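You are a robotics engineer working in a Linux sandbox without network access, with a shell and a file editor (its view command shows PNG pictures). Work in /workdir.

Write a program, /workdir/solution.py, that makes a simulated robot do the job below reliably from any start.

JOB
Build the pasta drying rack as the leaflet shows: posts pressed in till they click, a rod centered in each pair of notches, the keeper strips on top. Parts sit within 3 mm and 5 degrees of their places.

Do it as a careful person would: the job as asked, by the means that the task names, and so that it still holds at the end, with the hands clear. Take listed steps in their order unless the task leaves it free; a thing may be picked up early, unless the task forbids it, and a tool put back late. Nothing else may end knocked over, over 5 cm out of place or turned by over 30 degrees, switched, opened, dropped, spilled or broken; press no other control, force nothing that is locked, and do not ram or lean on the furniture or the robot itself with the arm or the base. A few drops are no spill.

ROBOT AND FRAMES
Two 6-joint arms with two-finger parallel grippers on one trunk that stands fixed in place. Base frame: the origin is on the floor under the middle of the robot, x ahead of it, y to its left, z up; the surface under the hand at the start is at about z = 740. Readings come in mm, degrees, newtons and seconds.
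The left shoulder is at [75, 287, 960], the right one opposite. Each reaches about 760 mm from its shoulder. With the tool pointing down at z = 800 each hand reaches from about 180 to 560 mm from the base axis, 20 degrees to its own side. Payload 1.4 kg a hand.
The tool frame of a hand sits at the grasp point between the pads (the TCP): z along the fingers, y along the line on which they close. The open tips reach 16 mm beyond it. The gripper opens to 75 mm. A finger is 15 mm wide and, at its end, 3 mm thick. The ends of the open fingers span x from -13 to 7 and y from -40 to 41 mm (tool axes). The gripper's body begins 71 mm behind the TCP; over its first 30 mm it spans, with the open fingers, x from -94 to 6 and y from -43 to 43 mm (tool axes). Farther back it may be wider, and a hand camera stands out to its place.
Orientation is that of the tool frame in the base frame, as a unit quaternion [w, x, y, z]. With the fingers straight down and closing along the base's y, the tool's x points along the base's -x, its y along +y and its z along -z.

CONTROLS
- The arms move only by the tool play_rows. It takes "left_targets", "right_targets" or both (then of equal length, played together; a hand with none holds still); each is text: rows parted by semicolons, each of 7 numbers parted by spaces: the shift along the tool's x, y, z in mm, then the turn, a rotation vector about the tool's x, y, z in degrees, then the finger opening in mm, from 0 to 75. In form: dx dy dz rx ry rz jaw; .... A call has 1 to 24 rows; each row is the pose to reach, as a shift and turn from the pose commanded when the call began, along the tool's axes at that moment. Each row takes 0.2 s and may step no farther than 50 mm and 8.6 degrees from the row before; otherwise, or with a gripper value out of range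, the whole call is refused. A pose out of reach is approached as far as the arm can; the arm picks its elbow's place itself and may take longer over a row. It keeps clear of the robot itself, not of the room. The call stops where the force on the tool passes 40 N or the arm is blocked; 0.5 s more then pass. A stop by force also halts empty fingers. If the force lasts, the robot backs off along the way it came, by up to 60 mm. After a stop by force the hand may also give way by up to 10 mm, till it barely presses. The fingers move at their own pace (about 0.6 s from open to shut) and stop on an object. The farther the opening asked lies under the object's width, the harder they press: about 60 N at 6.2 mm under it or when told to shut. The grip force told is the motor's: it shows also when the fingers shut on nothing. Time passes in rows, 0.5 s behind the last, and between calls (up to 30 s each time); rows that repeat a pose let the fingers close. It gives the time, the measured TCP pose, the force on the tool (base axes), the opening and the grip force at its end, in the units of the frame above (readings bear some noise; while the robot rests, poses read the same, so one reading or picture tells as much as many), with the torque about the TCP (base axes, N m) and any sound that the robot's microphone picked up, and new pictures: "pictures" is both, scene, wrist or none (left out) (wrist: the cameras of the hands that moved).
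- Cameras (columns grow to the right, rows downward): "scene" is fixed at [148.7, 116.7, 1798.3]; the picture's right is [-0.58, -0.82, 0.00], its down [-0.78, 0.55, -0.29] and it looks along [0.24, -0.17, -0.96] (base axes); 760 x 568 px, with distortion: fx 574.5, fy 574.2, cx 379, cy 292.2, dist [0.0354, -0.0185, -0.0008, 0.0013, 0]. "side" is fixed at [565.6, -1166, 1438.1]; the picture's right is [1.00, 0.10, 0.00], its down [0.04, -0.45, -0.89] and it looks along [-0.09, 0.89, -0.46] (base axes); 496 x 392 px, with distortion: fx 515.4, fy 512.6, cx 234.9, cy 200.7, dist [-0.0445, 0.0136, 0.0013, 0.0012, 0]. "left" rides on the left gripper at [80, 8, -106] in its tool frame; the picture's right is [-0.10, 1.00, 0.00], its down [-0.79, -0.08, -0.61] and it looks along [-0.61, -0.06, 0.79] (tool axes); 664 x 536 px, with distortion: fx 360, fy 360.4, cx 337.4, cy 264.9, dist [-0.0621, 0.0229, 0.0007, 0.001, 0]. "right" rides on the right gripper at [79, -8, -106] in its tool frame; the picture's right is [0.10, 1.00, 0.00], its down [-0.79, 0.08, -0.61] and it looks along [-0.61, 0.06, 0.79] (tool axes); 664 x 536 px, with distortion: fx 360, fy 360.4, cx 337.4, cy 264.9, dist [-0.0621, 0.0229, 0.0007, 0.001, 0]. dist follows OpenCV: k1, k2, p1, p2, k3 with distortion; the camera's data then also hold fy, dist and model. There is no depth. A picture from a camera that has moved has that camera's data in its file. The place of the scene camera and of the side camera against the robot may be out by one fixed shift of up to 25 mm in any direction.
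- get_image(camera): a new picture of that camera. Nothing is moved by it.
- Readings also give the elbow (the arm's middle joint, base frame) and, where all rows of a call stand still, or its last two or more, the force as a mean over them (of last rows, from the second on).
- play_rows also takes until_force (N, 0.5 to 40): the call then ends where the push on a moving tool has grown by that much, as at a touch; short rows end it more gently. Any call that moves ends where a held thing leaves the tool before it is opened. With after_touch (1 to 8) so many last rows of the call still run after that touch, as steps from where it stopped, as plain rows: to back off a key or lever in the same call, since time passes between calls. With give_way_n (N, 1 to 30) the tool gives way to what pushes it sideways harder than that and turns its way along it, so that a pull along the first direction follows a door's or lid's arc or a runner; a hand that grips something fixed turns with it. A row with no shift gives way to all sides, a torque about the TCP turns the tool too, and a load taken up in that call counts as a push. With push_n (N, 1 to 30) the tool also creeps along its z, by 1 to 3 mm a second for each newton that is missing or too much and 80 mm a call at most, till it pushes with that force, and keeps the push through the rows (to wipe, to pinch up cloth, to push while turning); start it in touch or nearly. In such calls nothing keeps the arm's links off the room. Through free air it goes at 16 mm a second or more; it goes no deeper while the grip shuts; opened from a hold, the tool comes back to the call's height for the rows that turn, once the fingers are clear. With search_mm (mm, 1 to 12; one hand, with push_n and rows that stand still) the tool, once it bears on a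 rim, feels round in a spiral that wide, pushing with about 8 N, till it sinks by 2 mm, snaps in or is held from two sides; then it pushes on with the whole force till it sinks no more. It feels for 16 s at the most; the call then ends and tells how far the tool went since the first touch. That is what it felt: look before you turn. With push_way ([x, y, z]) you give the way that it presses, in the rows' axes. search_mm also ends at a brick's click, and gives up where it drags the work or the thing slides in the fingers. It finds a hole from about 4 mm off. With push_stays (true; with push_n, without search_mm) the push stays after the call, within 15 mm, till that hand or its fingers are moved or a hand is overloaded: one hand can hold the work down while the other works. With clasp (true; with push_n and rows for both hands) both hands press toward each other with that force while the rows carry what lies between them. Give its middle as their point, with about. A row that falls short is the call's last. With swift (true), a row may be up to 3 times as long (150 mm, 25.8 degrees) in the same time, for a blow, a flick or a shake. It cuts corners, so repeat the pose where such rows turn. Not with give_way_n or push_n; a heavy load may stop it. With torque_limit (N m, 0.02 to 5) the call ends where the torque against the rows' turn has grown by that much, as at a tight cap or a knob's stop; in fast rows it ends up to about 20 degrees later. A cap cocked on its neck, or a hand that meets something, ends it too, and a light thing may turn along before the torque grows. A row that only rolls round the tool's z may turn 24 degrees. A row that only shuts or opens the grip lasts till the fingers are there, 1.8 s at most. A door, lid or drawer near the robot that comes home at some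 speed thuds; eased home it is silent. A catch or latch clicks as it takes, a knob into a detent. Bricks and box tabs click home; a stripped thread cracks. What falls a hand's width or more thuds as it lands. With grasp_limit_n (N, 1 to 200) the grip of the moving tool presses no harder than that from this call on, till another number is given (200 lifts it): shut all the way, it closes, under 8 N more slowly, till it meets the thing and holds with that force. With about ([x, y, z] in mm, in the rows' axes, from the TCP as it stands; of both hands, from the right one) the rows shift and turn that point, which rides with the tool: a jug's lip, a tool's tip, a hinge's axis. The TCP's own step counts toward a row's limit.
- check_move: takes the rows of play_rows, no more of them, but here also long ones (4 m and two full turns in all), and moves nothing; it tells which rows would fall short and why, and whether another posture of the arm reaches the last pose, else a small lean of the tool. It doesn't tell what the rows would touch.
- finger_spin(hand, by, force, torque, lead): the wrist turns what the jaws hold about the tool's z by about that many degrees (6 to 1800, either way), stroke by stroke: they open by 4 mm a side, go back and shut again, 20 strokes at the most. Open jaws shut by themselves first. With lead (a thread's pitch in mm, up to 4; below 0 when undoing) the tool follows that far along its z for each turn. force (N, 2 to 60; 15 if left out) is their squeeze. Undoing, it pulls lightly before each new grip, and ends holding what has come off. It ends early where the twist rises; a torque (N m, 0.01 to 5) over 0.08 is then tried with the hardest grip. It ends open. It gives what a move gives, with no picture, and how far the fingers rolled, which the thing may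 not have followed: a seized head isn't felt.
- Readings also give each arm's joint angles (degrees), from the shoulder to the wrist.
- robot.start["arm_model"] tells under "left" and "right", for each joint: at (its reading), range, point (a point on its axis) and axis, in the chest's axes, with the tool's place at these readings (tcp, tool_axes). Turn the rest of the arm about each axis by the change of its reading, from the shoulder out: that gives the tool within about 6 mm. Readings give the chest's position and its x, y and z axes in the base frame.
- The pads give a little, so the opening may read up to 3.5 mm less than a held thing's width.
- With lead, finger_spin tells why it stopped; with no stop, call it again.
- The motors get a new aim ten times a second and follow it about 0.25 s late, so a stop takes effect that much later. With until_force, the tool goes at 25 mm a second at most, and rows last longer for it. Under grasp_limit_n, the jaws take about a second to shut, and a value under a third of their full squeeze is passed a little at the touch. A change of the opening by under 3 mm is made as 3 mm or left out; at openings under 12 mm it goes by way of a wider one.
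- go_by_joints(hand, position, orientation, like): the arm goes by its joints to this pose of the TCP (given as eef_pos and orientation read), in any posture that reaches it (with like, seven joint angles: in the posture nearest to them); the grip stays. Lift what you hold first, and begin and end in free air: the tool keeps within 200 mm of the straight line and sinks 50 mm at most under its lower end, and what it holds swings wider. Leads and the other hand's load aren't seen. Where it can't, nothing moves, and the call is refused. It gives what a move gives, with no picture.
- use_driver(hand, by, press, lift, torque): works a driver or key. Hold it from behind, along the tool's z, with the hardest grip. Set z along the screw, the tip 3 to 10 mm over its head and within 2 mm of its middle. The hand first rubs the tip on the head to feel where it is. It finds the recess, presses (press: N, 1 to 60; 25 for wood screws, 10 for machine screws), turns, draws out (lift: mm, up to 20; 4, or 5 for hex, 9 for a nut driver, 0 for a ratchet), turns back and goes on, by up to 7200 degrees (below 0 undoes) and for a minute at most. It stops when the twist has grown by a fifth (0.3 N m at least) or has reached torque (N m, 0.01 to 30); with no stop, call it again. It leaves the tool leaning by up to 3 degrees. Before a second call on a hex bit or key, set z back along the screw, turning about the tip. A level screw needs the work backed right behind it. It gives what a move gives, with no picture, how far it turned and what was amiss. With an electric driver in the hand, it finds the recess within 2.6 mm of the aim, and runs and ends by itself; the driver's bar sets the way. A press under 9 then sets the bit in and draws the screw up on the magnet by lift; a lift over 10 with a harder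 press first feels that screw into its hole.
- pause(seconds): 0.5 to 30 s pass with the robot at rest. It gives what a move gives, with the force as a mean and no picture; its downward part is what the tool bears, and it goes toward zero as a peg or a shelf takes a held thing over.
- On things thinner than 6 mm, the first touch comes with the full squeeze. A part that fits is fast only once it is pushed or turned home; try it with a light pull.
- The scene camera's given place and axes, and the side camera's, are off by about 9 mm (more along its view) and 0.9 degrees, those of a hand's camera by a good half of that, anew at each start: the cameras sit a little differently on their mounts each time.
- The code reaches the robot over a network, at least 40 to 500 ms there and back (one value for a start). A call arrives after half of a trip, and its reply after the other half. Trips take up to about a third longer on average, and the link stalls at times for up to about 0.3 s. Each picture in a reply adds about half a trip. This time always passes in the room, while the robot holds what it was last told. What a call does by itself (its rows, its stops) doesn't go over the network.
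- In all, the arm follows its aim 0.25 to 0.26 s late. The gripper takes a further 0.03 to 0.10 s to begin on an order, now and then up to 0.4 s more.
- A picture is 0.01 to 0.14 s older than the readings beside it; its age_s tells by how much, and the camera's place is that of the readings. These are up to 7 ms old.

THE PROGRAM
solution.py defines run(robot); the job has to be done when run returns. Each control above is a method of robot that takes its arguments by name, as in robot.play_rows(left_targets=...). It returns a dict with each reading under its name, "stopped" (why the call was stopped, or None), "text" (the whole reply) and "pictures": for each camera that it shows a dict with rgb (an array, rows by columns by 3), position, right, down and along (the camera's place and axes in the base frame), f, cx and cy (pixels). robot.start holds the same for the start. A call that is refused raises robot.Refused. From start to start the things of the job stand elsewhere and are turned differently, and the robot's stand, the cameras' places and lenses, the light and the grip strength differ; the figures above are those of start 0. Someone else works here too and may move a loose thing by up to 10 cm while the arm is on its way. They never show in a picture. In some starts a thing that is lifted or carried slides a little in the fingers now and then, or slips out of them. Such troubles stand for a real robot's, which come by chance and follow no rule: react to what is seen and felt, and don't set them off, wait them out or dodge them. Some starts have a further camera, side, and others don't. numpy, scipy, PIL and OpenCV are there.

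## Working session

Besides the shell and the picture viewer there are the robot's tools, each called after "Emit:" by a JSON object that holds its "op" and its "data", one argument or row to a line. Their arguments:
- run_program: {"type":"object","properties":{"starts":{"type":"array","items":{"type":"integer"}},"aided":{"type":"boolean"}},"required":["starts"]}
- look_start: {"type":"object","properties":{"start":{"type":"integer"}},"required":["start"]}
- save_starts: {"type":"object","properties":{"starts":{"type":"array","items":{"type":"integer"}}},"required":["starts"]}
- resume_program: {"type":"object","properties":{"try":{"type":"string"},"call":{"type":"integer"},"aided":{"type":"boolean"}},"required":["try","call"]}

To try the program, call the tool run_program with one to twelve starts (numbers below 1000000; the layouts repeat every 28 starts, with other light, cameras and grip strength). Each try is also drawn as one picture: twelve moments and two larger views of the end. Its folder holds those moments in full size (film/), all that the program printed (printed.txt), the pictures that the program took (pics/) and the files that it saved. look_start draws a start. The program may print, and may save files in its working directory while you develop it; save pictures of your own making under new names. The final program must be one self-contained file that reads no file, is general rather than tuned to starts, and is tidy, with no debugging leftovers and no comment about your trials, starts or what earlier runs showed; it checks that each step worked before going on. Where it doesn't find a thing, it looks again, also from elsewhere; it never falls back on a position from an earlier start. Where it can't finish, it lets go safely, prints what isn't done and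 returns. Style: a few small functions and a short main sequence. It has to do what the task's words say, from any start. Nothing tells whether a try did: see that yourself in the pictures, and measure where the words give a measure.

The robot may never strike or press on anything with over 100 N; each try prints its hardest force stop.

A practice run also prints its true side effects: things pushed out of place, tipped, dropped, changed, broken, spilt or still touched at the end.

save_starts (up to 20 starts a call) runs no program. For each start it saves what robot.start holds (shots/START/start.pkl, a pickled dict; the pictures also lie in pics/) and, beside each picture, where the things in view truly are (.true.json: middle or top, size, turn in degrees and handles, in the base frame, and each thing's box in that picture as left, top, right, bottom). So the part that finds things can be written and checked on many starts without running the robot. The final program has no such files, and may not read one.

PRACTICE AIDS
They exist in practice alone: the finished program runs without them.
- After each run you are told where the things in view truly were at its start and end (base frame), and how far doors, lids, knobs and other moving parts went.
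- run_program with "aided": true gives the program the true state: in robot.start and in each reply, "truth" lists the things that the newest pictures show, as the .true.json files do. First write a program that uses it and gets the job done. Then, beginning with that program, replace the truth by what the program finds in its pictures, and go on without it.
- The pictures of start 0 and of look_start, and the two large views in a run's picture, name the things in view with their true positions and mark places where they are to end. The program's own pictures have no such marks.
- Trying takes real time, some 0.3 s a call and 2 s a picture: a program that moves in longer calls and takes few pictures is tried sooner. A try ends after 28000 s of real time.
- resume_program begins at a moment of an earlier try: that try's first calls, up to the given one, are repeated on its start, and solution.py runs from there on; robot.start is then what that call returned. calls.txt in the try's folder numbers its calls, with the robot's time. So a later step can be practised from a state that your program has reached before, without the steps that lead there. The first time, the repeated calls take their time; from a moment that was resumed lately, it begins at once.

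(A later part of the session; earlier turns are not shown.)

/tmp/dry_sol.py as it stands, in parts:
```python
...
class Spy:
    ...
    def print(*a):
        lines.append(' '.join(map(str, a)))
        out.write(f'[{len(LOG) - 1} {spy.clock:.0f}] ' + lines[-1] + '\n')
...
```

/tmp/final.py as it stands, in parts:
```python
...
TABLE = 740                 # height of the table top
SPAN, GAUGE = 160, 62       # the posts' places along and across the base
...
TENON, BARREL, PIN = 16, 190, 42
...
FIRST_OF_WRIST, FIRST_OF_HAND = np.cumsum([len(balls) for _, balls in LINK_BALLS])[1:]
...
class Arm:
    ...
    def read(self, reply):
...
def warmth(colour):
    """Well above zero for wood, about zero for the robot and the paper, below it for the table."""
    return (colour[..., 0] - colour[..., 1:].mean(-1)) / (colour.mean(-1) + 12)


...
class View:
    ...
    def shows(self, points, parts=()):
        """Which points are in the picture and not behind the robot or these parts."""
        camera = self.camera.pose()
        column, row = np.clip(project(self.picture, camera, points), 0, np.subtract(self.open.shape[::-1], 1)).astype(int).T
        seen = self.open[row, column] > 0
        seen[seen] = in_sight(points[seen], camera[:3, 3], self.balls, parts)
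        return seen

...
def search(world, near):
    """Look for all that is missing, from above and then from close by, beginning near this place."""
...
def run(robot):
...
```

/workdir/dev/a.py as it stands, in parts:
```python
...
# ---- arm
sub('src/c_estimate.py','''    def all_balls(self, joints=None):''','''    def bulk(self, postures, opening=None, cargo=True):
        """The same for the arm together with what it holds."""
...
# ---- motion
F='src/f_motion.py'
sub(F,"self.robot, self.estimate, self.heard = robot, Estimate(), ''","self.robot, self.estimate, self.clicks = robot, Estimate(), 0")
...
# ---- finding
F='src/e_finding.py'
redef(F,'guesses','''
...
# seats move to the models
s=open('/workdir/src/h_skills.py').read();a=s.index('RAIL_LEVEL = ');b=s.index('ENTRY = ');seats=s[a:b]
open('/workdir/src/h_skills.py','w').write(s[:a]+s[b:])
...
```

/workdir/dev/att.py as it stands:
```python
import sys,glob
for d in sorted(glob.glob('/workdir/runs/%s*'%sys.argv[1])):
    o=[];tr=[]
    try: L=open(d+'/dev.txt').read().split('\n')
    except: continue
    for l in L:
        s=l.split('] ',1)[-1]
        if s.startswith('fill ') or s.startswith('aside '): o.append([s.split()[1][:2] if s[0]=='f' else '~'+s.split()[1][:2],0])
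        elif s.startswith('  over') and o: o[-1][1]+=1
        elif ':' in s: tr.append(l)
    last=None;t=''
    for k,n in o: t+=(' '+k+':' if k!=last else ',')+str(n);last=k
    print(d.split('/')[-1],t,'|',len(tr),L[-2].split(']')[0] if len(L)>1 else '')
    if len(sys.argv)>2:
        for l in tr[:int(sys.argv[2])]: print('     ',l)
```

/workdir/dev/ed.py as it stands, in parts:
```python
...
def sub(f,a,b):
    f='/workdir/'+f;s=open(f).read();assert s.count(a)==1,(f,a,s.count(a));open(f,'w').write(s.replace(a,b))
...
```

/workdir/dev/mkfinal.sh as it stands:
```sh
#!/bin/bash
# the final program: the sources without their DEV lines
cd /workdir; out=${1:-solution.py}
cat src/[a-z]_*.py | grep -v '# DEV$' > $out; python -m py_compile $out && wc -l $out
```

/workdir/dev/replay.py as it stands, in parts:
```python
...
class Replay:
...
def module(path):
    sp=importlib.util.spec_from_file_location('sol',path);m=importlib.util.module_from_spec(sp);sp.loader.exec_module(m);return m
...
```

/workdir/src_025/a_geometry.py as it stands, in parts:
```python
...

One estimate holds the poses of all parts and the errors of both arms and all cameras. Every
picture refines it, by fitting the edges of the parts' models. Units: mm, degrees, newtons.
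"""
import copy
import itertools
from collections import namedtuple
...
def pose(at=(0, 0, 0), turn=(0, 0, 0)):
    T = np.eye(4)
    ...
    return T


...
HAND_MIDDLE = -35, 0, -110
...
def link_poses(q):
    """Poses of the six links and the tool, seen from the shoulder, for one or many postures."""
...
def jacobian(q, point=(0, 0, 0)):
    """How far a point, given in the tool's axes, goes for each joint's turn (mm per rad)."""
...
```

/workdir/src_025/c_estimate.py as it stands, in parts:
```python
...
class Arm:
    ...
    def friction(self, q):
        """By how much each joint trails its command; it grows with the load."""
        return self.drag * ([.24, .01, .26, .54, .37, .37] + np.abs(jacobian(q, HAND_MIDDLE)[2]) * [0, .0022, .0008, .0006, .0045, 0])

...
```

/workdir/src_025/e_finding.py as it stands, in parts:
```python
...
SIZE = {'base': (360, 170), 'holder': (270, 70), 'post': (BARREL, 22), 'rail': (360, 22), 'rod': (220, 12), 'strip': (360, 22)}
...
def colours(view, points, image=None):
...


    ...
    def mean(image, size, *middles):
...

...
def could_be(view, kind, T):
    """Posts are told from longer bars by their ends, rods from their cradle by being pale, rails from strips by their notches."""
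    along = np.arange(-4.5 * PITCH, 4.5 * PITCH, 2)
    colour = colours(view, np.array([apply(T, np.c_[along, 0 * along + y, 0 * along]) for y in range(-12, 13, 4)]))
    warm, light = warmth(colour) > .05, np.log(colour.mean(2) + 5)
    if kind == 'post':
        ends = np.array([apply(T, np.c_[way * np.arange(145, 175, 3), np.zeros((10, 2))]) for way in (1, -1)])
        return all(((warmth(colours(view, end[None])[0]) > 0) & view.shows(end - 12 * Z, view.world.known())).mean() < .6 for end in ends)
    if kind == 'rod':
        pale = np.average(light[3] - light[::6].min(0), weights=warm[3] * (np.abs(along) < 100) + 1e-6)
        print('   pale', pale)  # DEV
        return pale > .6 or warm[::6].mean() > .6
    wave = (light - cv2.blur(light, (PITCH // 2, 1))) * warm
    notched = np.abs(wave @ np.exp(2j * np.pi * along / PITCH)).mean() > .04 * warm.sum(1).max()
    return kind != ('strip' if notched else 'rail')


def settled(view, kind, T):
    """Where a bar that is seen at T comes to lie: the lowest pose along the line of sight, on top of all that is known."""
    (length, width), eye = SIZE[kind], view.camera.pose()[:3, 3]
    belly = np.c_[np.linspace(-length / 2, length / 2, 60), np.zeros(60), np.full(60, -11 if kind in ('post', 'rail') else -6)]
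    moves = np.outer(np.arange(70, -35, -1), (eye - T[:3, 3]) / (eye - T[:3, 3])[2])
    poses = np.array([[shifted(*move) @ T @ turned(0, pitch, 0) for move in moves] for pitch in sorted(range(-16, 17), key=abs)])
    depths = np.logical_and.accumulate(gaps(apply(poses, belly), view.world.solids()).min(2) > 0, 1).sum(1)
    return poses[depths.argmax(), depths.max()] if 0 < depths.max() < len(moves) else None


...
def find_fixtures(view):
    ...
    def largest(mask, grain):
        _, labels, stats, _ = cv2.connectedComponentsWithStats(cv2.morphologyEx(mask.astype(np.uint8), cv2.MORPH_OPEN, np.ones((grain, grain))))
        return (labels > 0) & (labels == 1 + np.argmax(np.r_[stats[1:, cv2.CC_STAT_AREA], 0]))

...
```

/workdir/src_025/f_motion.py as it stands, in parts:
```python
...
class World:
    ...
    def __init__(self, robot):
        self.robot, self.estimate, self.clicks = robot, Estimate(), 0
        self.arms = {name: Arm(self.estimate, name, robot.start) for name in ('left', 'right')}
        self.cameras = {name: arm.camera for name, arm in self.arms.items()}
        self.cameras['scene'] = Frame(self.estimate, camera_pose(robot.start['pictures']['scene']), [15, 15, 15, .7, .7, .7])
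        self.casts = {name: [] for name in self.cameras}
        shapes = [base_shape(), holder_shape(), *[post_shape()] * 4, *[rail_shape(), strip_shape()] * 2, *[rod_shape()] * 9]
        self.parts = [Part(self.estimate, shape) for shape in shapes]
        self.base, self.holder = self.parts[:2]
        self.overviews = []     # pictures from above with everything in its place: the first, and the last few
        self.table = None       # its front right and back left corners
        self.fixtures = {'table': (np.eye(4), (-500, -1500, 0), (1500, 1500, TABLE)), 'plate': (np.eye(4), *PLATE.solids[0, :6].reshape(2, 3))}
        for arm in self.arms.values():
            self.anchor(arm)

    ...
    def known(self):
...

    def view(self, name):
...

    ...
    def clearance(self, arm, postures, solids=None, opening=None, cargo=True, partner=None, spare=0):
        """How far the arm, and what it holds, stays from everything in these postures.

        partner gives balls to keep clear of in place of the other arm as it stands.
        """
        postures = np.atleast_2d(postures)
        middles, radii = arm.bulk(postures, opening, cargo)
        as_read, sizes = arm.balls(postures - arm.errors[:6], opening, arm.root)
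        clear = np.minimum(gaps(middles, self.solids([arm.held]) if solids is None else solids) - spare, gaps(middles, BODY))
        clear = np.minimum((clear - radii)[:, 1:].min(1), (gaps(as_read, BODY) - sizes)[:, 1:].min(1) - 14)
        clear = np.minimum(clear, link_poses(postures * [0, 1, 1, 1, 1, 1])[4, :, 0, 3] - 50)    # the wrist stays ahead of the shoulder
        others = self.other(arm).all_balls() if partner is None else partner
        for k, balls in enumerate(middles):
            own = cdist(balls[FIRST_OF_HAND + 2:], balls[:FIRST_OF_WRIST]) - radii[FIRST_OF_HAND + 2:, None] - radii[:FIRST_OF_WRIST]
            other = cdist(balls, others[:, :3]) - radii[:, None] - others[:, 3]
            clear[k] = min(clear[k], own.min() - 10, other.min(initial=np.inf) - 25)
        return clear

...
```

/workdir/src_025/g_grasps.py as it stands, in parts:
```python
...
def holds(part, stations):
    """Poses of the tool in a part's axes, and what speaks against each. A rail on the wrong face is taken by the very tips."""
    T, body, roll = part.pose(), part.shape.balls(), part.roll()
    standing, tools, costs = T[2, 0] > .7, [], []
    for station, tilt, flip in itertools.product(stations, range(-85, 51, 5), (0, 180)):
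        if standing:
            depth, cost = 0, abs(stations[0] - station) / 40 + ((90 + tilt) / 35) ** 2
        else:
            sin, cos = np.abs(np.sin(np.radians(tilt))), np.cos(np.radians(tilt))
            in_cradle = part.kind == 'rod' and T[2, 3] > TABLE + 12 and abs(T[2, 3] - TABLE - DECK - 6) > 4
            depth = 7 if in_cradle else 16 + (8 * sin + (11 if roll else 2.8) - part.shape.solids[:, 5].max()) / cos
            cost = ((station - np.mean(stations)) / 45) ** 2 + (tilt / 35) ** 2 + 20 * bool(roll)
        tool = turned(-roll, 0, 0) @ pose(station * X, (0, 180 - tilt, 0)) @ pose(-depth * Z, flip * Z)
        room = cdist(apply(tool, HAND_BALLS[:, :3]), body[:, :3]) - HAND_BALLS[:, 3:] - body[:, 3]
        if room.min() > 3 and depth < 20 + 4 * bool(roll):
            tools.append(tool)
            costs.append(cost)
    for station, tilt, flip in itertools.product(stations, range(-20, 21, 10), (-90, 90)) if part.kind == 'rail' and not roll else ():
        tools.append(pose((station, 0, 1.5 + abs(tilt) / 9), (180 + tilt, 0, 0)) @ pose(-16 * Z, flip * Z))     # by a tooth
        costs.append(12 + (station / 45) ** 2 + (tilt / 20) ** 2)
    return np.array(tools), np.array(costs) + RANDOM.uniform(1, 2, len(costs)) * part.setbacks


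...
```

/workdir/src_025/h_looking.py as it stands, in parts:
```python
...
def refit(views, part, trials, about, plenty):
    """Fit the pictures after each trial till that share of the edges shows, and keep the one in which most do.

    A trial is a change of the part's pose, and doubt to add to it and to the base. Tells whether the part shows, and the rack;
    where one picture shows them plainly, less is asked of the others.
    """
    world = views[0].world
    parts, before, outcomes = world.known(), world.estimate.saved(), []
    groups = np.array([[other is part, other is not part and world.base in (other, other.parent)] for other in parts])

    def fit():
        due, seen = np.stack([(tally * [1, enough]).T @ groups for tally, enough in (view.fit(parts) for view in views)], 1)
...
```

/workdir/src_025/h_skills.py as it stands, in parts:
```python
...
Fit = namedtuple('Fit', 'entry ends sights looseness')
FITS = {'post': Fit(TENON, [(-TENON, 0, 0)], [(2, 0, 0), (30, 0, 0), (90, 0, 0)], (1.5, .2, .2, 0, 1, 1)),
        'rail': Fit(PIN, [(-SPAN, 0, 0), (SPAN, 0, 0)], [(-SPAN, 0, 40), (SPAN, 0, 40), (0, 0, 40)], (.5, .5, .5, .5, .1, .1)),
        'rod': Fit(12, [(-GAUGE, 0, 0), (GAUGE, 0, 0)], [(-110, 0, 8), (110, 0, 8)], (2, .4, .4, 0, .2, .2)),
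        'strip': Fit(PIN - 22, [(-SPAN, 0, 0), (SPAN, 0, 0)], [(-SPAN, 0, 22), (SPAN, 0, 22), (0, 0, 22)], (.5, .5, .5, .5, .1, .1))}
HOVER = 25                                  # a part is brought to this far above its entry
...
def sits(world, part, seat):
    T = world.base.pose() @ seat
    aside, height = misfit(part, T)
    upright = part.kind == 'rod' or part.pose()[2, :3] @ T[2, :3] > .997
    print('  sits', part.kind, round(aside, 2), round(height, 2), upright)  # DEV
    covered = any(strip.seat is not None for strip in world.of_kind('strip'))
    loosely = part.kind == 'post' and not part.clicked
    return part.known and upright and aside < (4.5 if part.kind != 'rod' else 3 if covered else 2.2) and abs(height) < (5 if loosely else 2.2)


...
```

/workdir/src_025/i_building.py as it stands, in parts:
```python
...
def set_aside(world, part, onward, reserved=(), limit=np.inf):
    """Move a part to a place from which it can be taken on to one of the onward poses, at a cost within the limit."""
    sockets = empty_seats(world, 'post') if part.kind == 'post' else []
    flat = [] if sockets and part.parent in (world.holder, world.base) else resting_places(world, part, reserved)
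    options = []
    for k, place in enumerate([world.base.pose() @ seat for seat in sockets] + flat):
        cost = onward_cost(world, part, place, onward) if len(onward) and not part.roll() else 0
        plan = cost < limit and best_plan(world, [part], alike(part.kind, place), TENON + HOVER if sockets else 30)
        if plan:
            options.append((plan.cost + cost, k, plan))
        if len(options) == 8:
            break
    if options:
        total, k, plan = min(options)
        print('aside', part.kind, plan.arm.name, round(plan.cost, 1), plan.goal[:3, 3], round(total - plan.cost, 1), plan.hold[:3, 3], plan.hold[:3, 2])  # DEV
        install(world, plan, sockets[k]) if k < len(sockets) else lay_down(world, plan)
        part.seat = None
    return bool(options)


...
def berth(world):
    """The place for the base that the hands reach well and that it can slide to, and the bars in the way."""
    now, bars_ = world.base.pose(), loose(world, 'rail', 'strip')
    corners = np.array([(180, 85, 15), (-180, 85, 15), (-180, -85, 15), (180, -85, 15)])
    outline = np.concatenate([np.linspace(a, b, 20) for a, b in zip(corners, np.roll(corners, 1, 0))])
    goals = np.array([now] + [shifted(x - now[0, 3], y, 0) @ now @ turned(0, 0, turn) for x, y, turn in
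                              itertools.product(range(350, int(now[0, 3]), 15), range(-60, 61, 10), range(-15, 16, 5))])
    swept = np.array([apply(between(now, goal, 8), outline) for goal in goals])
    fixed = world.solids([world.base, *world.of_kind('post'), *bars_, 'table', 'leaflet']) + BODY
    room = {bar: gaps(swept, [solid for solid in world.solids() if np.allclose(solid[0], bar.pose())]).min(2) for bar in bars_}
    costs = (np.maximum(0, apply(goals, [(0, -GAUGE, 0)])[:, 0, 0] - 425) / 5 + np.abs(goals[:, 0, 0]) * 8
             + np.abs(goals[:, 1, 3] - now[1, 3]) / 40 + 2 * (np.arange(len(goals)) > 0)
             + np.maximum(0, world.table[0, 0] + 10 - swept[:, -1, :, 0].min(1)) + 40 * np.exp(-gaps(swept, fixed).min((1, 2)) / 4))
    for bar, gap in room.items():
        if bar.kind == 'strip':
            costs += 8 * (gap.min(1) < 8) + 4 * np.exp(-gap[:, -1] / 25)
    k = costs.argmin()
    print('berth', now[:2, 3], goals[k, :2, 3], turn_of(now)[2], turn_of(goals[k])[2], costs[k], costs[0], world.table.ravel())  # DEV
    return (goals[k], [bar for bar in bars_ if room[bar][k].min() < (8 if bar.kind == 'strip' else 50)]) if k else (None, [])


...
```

```bash
cd /workdir/dev; export PYTHONPATH=$PYTHONPATH:/workdir/dev OMP_NUM_THREADS=1 OPENBLAS_NUM_THREADS=1; python att.py 025 3 | cut -c1-170; cat > lint.py <<'EOF'
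import ast,sys,re,collections
src=open(sys.argv[1]).read();t=ast.parse(src)
loads=collections.Counter(n.id for n in ast.walk(t) if isinstance(n,ast.Name) and isinstance(n.ctx,ast.Load))
attrs=collections.Counter(n.attr for n in ast.walk(t) if isinstance(n,ast.Attribute) and isinstance(n.ctx,ast.Load))
for n in ast.walk(t):
    if isinstance(n,(ast.FunctionDef,ast.ClassDef)) and not loads[n.name] and not attrs[n.name] and not n.name.startswith('__'): print('unused def',n.name)
    if isinstance(n,ast.Attribute) and isinstance(n.ctx,ast.Store) and not attrs[n.attr]: print('unused attr',n.attr,n.lineno)
    if isinstance(n,ast.FunctionDef):
        L={x.id for x in ast.walk(n) if isinstance(x,ast.Name) and isinstance(x.ctx,ast.Load)}
        S={x.id for x in ast.walk(n) if isinstance(x,ast.Name) and isinstance(x.ctx,ast.Store)}|{a.arg for a in n.args.args}
        u=S-L-{'_','self'}
        if u: print('unused local',n.name,u)
        if n.end_lineno-n.lineno>32: print('long',n.name,n.end_lineno-n.lineno)
for n in t.body:
    if isinstance(n,ast.Assign):
        for x in ast.walk(n):
            if isinstance(x,ast.Name) and isinstance(x.ctx,ast.Store) and not loads[x.id]: print('unused global',x.id)
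    if isinstance(n,(ast.Import,ast.ImportFrom)):
        for a in n.names:
            if not loads[a.asname or a.name]: print('unused import',a.name)
for k,l in enumerate(src.split('\n'),1):
    if len(l)>132: print('wide',k,len(l))
print([ (k,l.strip()[:90]) for k,l in enumerate(src.split('\n'),1) if re.search(r'(#|""").*\b(trial|trials|start|starts|run|runs|earlier|debug)\b',l)])
print(re.findall(r'\n\n\n\n+',src).__len__(),'triple blanks;', 'open(' in src)
EOF
python lint.py /tmp/final.py
```

```text
025_start136  po:1,1 ~ra:0,0 po:1,1 ra:1,4 ro:1,1,1,2,1,1,1,1,1 st:1,1 | 0 [770 1231
025_start137  po:1,1 ~ra:0,0 po:4,1 ra:1,1 ro:1,1,1,1,1,2,2,2,1 st:1,1 | 0 [794 1448
025_start138  po:2,1 ~ra:0,0 po:1,1 ra:1,1 ro:1,2,1,1,1,1,1,1,1 st:1,1 | 0 [744 1194
025_start139  po:1,1 ~ra:0,0 po:1,1 ra:1,1 ro:1,1,1,1,1,1,1,1,1 st:1,1 | 0 [715 1220
025_start140  po:1,1 ~ra:0,0 po:1,1 ra:1,1 ro:1,1,1,1,1,1,1,1,1 st:1,1 | 0 [712 1186
025_start141  po:2,1 ~ra:0,0 po:1,1 ra:1,1 ro:3,1,2,1,1,1,1,1,2 st:1,1 | 0 [779 1259
025_start142  po:6,1 ~ra:0,0 po:1,1 ra:1,1 ro:2,1,1,2,1,1,1,2,1 st:1,1 | 0 [819 1243
025_start143  po:1,1 ~ra:0,0 po:1,1 ra:1,1 ro:1,1,1,1,1,1,1,1,1 st:1,1 | 0 [722 1371
025_start144  po:1,2 ~ra:0,0 po:1,1 ra:1,1 ro:1,1,1,1,1,1,1,1,1 st:1,0,1 | 1 [759 1567
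      [716 1466] fill: a move ended early: stopped in row 6 (right hand): the held thing left the tool; the commanded pose is now the measured one
025_start145  po:1,1 ~ra:0,0 po:1,1 ra:1,1 ro:1,3,1,1,2,1,1,1,1 st:1,1 | 0 [754 1435
025_start146  po:1,1 ~ra:0,0 po:4,1 ra:1,1 ro:1,2,1,1,1,1,2,1,1 st:1,1 | 0 [782 1350
025_start147  po:1,1 ~ra:0,0 po:1,1 ra:1,1 ro:1,1,1,3,1,1,3,1,1 st:1,1 | 0 [773 1222
long best_guess 34
unused local settled {'width'}
unused local set_aside {'total'}
unused def run
long fit 33
unused global _
wide 446 134
wide 802 138
wide 895 144
wide 962 143
wide 998 136
wide 1001 133
wide 1200 134
wide 1480 133
wide 1502 142
wide 1733 133
[(664, '"""Where things look other than in each of the earlier pictures from above (1), soft shado'), (919, '"""The rods that lie in their cradle, and its pose; x runs along the rods."""'), (1335, '"""Fit the pictures after each trial till that share of the edges shows, and keep the one ')]
0 triple blanks; False
```

```bash
cd /workdir/dev; export PYTHONPATH=$PYTHONPATH:/workdir/dev OMP_NUM_THREADS=1 OPENBLAS_NUM_THREADS=1; python - <<'EOF'
from ed import *
a,c,e,f,l,s,b='src/a_geometry.py','src/c_estimate.py','src/e_finding.py','src/f_motion.py','src/h_looking.py','src/h_skills.py','src/i_building.py'
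sub(a,'''One estimate holds the poses of all parts and the errors of both arms and all cameras. Every
picture refines it, by fitting the edges of the parts' models. Units: mm, degrees, newtons.
''','''One estimate holds the poses of all parts and the errors of both arms and all cameras. Every
picture refines it, by fitting the edges of the parts' models. One hand carries a part while the
other looks on. A step that fails raises Trouble; the robot then looks where things are and tries
again. The main sequence is at the end. Units: mm, degrees, newtons.
''')
sub(c,'''        return self.drag * ([.24, .01, .26, .54, .37, .37] + np.abs(jacobian(q, HAND_MIDDLE)[2]) * [0, .0022, .0008, .0006, .0045, 0])''',
'''        levers = np.abs(jacobian(q, HAND_MIDDLE)[2])
        return self.drag * ([.24, .01, .26, .54, .37, .37] + levers * [0, .0022, .0008, .0006, .0045, 0])''')
sub(e,'''        return all(((warmth(colours(view, end[None])[0]) > 0) & view.shows(end - 12 * Z, view.world.known())).mean() < .6 for end in ends)''',
'''        beyond = [(warmth(colours(view, end[None])[0]) > 0) & view.shows(end - 12 * Z, view.world.known()) for end in ends]
        return all(wood.mean() < .6 for wood in beyond)''')
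sub(e,'''        _, labels, stats, _ = cv2.connectedComponentsWithStats(cv2.morphologyEx(mask.astype(np.uint8), cv2.MORPH_OPEN, np.ones((grain, grain))))''',
'''        mask = cv2.morphologyEx(mask.astype(np.uint8), cv2.MORPH_OPEN, np.ones((grain, grain)))
        _, labels, stats, _ = cv2.connectedComponentsWithStats(mask)''')
sub(e,'''    (length, width), eye = SIZE[kind], view.camera.pose()[:3, 3]
    belly''','''    length, eye = SIZE[kind][0], view.camera.pose()[:3, 3]
    belly''')
sub(f,'''(1500, 1500, TABLE)), 'plate':''','''(1500, 1500, TABLE)),
                         'plate':''')
sub(f,'''        clear = np.minimum(clear, link_poses(postures * [0, 1, 1, 1, 1, 1])[4, :, 0, 3] - 50)    # the wrist stays ahead of the shoulder''',
'''        wrist_ahead = link_poses(postures * [0, 1, 1, 1, 1, 1])[4, :, 0, 3]
        clear = np.minimum(clear, wrist_ahead - 50)''')
sub(f,'''            own = cdist(balls[FIRST_OF_HAND + 2:], balls[:FIRST_OF_WRIST]) - radii[FIRST_OF_HAND + 2:, None] - radii[:FIRST_OF_WRIST]''',
'''            own = cdist(balls[hand], balls[limb]) - radii[hand, None] - radii[limb]''')
sub(f,'''        for k, balls in enumerate(middles):
            own''','''        hand, limb = slice(FIRST_OF_HAND + 2, None), slice(FIRST_OF_WRIST)
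        for k, balls in enumerate(middles):
            own''')
sub('src/g_grasps.py','''    for station, tilt, flip in itertools.product(stations, range(-20, 21, 10), (-90, 90)) if part.kind == 'rail' and not roll else ():
        tools.append(pose((station, 0, 1.5 + abs(tilt) / 9), (180 + tilt, 0, 0)) @ pose(-16 * Z, flip * Z))     # by a tooth''',
'''    teeth = stations if part.kind == 'rail' and not roll else ()
    for station, tilt, flip in itertools.product(teeth, range(-20, 21, 10), (-90, 90)):
        tools.append(pose((station, 0, 1.5 + abs(tilt) / 9), (180 + tilt, 0, 0)) @ pose(-16 * Z, flip * Z))''')
sub(s,'''        'strip': Fit(PIN - 22, [(-SPAN, 0, 0), (SPAN, 0, 0)], [(-SPAN, 0, 22), (SPAN, 0, 22), (0, 0, 22)], (.5, .5, .5, .5, .1, .1))}''',
'''        'strip': Fit(PIN - 22, HOLES, [(-SPAN, 0, 22), (SPAN, 0, 22), (0, 0, 22)], (.5, .5, .5, .5, .1, .1))}''')
sub(s,'''Fit(PIN, [(-SPAN, 0, 0), (SPAN, 0, 0)], ''','''Fit(PIN, HOLES, ''')
sub(s,'''FITS = {'post\'''','''HOLES = [(-SPAN, 0, 0), (SPAN, 0, 0)]
FITS = {'post\'''')
sub(s,'''    loosely = part.kind == 'post' and not part.clicked
    return part.known and upright and aside < (4.5 if part.kind != 'rod' else 3 if covered else 2.2) and abs(height) < (5 if loosely else 2.2)''',
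'''    play = 4.5 if part.kind != 'rod' else 3 if covered else 2.2     # all but the rods are located by their holes
    proud = 5 if part.kind == 'post' and not part.clicked else 2.2
    return part.known and upright and aside < play and abs(height) < proud''')
sub(b,'''        total, k, plan = min(options)
''','''        _, k, plan = min(options)
''')
sub(b,'round(total - plan.cost, 1)','round(min(options)[0] - plan.cost, 1)')
sub(b,'''             + np.maximum(0, world.table[0, 0] + 10 - swept[:, -1, :, 0].min(1)) + 40''','''             + np.maximum(0, world.table[0, 0] + 10 - swept[:, -1, :, 0].min(1))
             + 40''')
import re
t=open('/workdir/'+l).read()
t=t.replace('Fit the pictures after each trial till','Fit the pictures under each hypothesis till').replace('A trial is a change','A hypothesis is a change').replace('trials','hypotheses')
open('/workdir/'+l,'w').write(t)
EOF
./mkfinal.sh /tmp/final.py; python lint.py /tmp/final.py
cat > same.py <<'EOF'
import replay,sys
class R(replay.Replay):
    bad=0
    def __getattr__(s,name):
        f=replay.Replay.__getattr__(s,name)
        def call(**kw):
            r=f(**kw)
            if str(kw)!=str(s.L[s.i][1]):
                s.bad+=1
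                if s.bad==1: print('first difference at',s.i)
            return r
        return call
r=R(sys.argv[1]);m=replay.module('/tmp/final.py')
try: m.run(r)
except replay.End: print('ended')
print(r.i,'of',len(r.L)-1,'calls;',r.bad,'differ')
EOF
timeout 570 python same.py 025_start144
```

```text
1919 /tmp/final.py
long best_guess 34
unused def run
long fit 33
unused global _
wide 1398 134
wide 1744 133
[(667, '"""Where things look other than in each of the earlier pictures from above (1), soft shado'), (924, '"""The rods that lie in their cradle, and its pose; x runs along the rods."""')]
0 triple blanks; False
fill: a move ended early: stopped in row 6 (right hand): the held thing left the tool; the commanded pose is now the measured one
The rack is built.
759 of 759 calls; 0 differ
```

```bash
cd /workdir/dev; export PYTHONPATH=$PYTHONPATH:/workdir/dev OMP_NUM_THREADS=1 OPENBLAS_NUM_THREADS=1; sed -n '1398p;1744p' /tmp/final.py; python - <<'EOF'
from ed import *
sub('src/h_looking.py','''    shown = refit([overview, view], part, [(np.eye(4), 0, 0)] if part.parent else hypotheses, part.shape.balls()[:, :3].mean(0), 2)[0]''',
'''    middle = part.shape.balls()[:, :3].mean(0)
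    shown = refit([overview, view], part, [(np.eye(4), 0, 0)] if part.parent else hypotheses, middle, 2)[0]''')
EOF
grep -n "plan = cost < limit\|room = {bar" ../src/i_building.py | cut -c1-160
```

```text
    shown = refit([overview, view], part, [(np.eye(4), 0, 0)] if part.parent else hypotheses, part.shape.balls()[:, :3].mean(0), 2)[0]
    first = first or [part for part in parts if part.fallen or part.parent is world.base or norm(part.pose()[:3, 3] - T[:3, 3]) < 60]
56:        plan = cost < limit and best_plan(world, [part], alike(part.kind, place), TENON + HOVER if sockets else 30)
96:    room = {bar: gaps(swept, [solid for solid in world.solids() if np.allclose(solid[0], bar.pose())]).min(2) for bar in bars_}
```

```bash
cd /workdir/dev; export PYTHONPATH=$PYTHONPATH:/workdir/dev OMP_NUM_THREADS=1 OPENBLAS_NUM_THREADS=1; python - <<'EOF'
from ed import *
sub('src/i_building.py','''    first = first or [part for part in parts if part.fallen or part.parent is world.base or norm(part.pose()[:3, 3] - T[:3, 3]) < 60]''',
'''    first = first or [part for part in parts
                      if part.fallen or part.parent is world.base or norm(part.pose()[:3, 3] - T[:3, 3]) < 60]''')
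EOF
./mkfinal.sh; python lint.py ../solution.py | head -5; cp ../solution.py ../final_026.py; cp -r ../src ../src_026; md5sum ../solution.py
```

```text
1921 solution.py
long best_guess 34
unused def run
long fit 33
unused global _
[(667, '"""Where things look other than in each of the earlier pictures from above (1), soft shado'), (924, '"""The rods that lie in their cradle, and its pose; x runs along the rods."""')]
7d0136d81b660432f618352bcfaba289  ../solution.py
```

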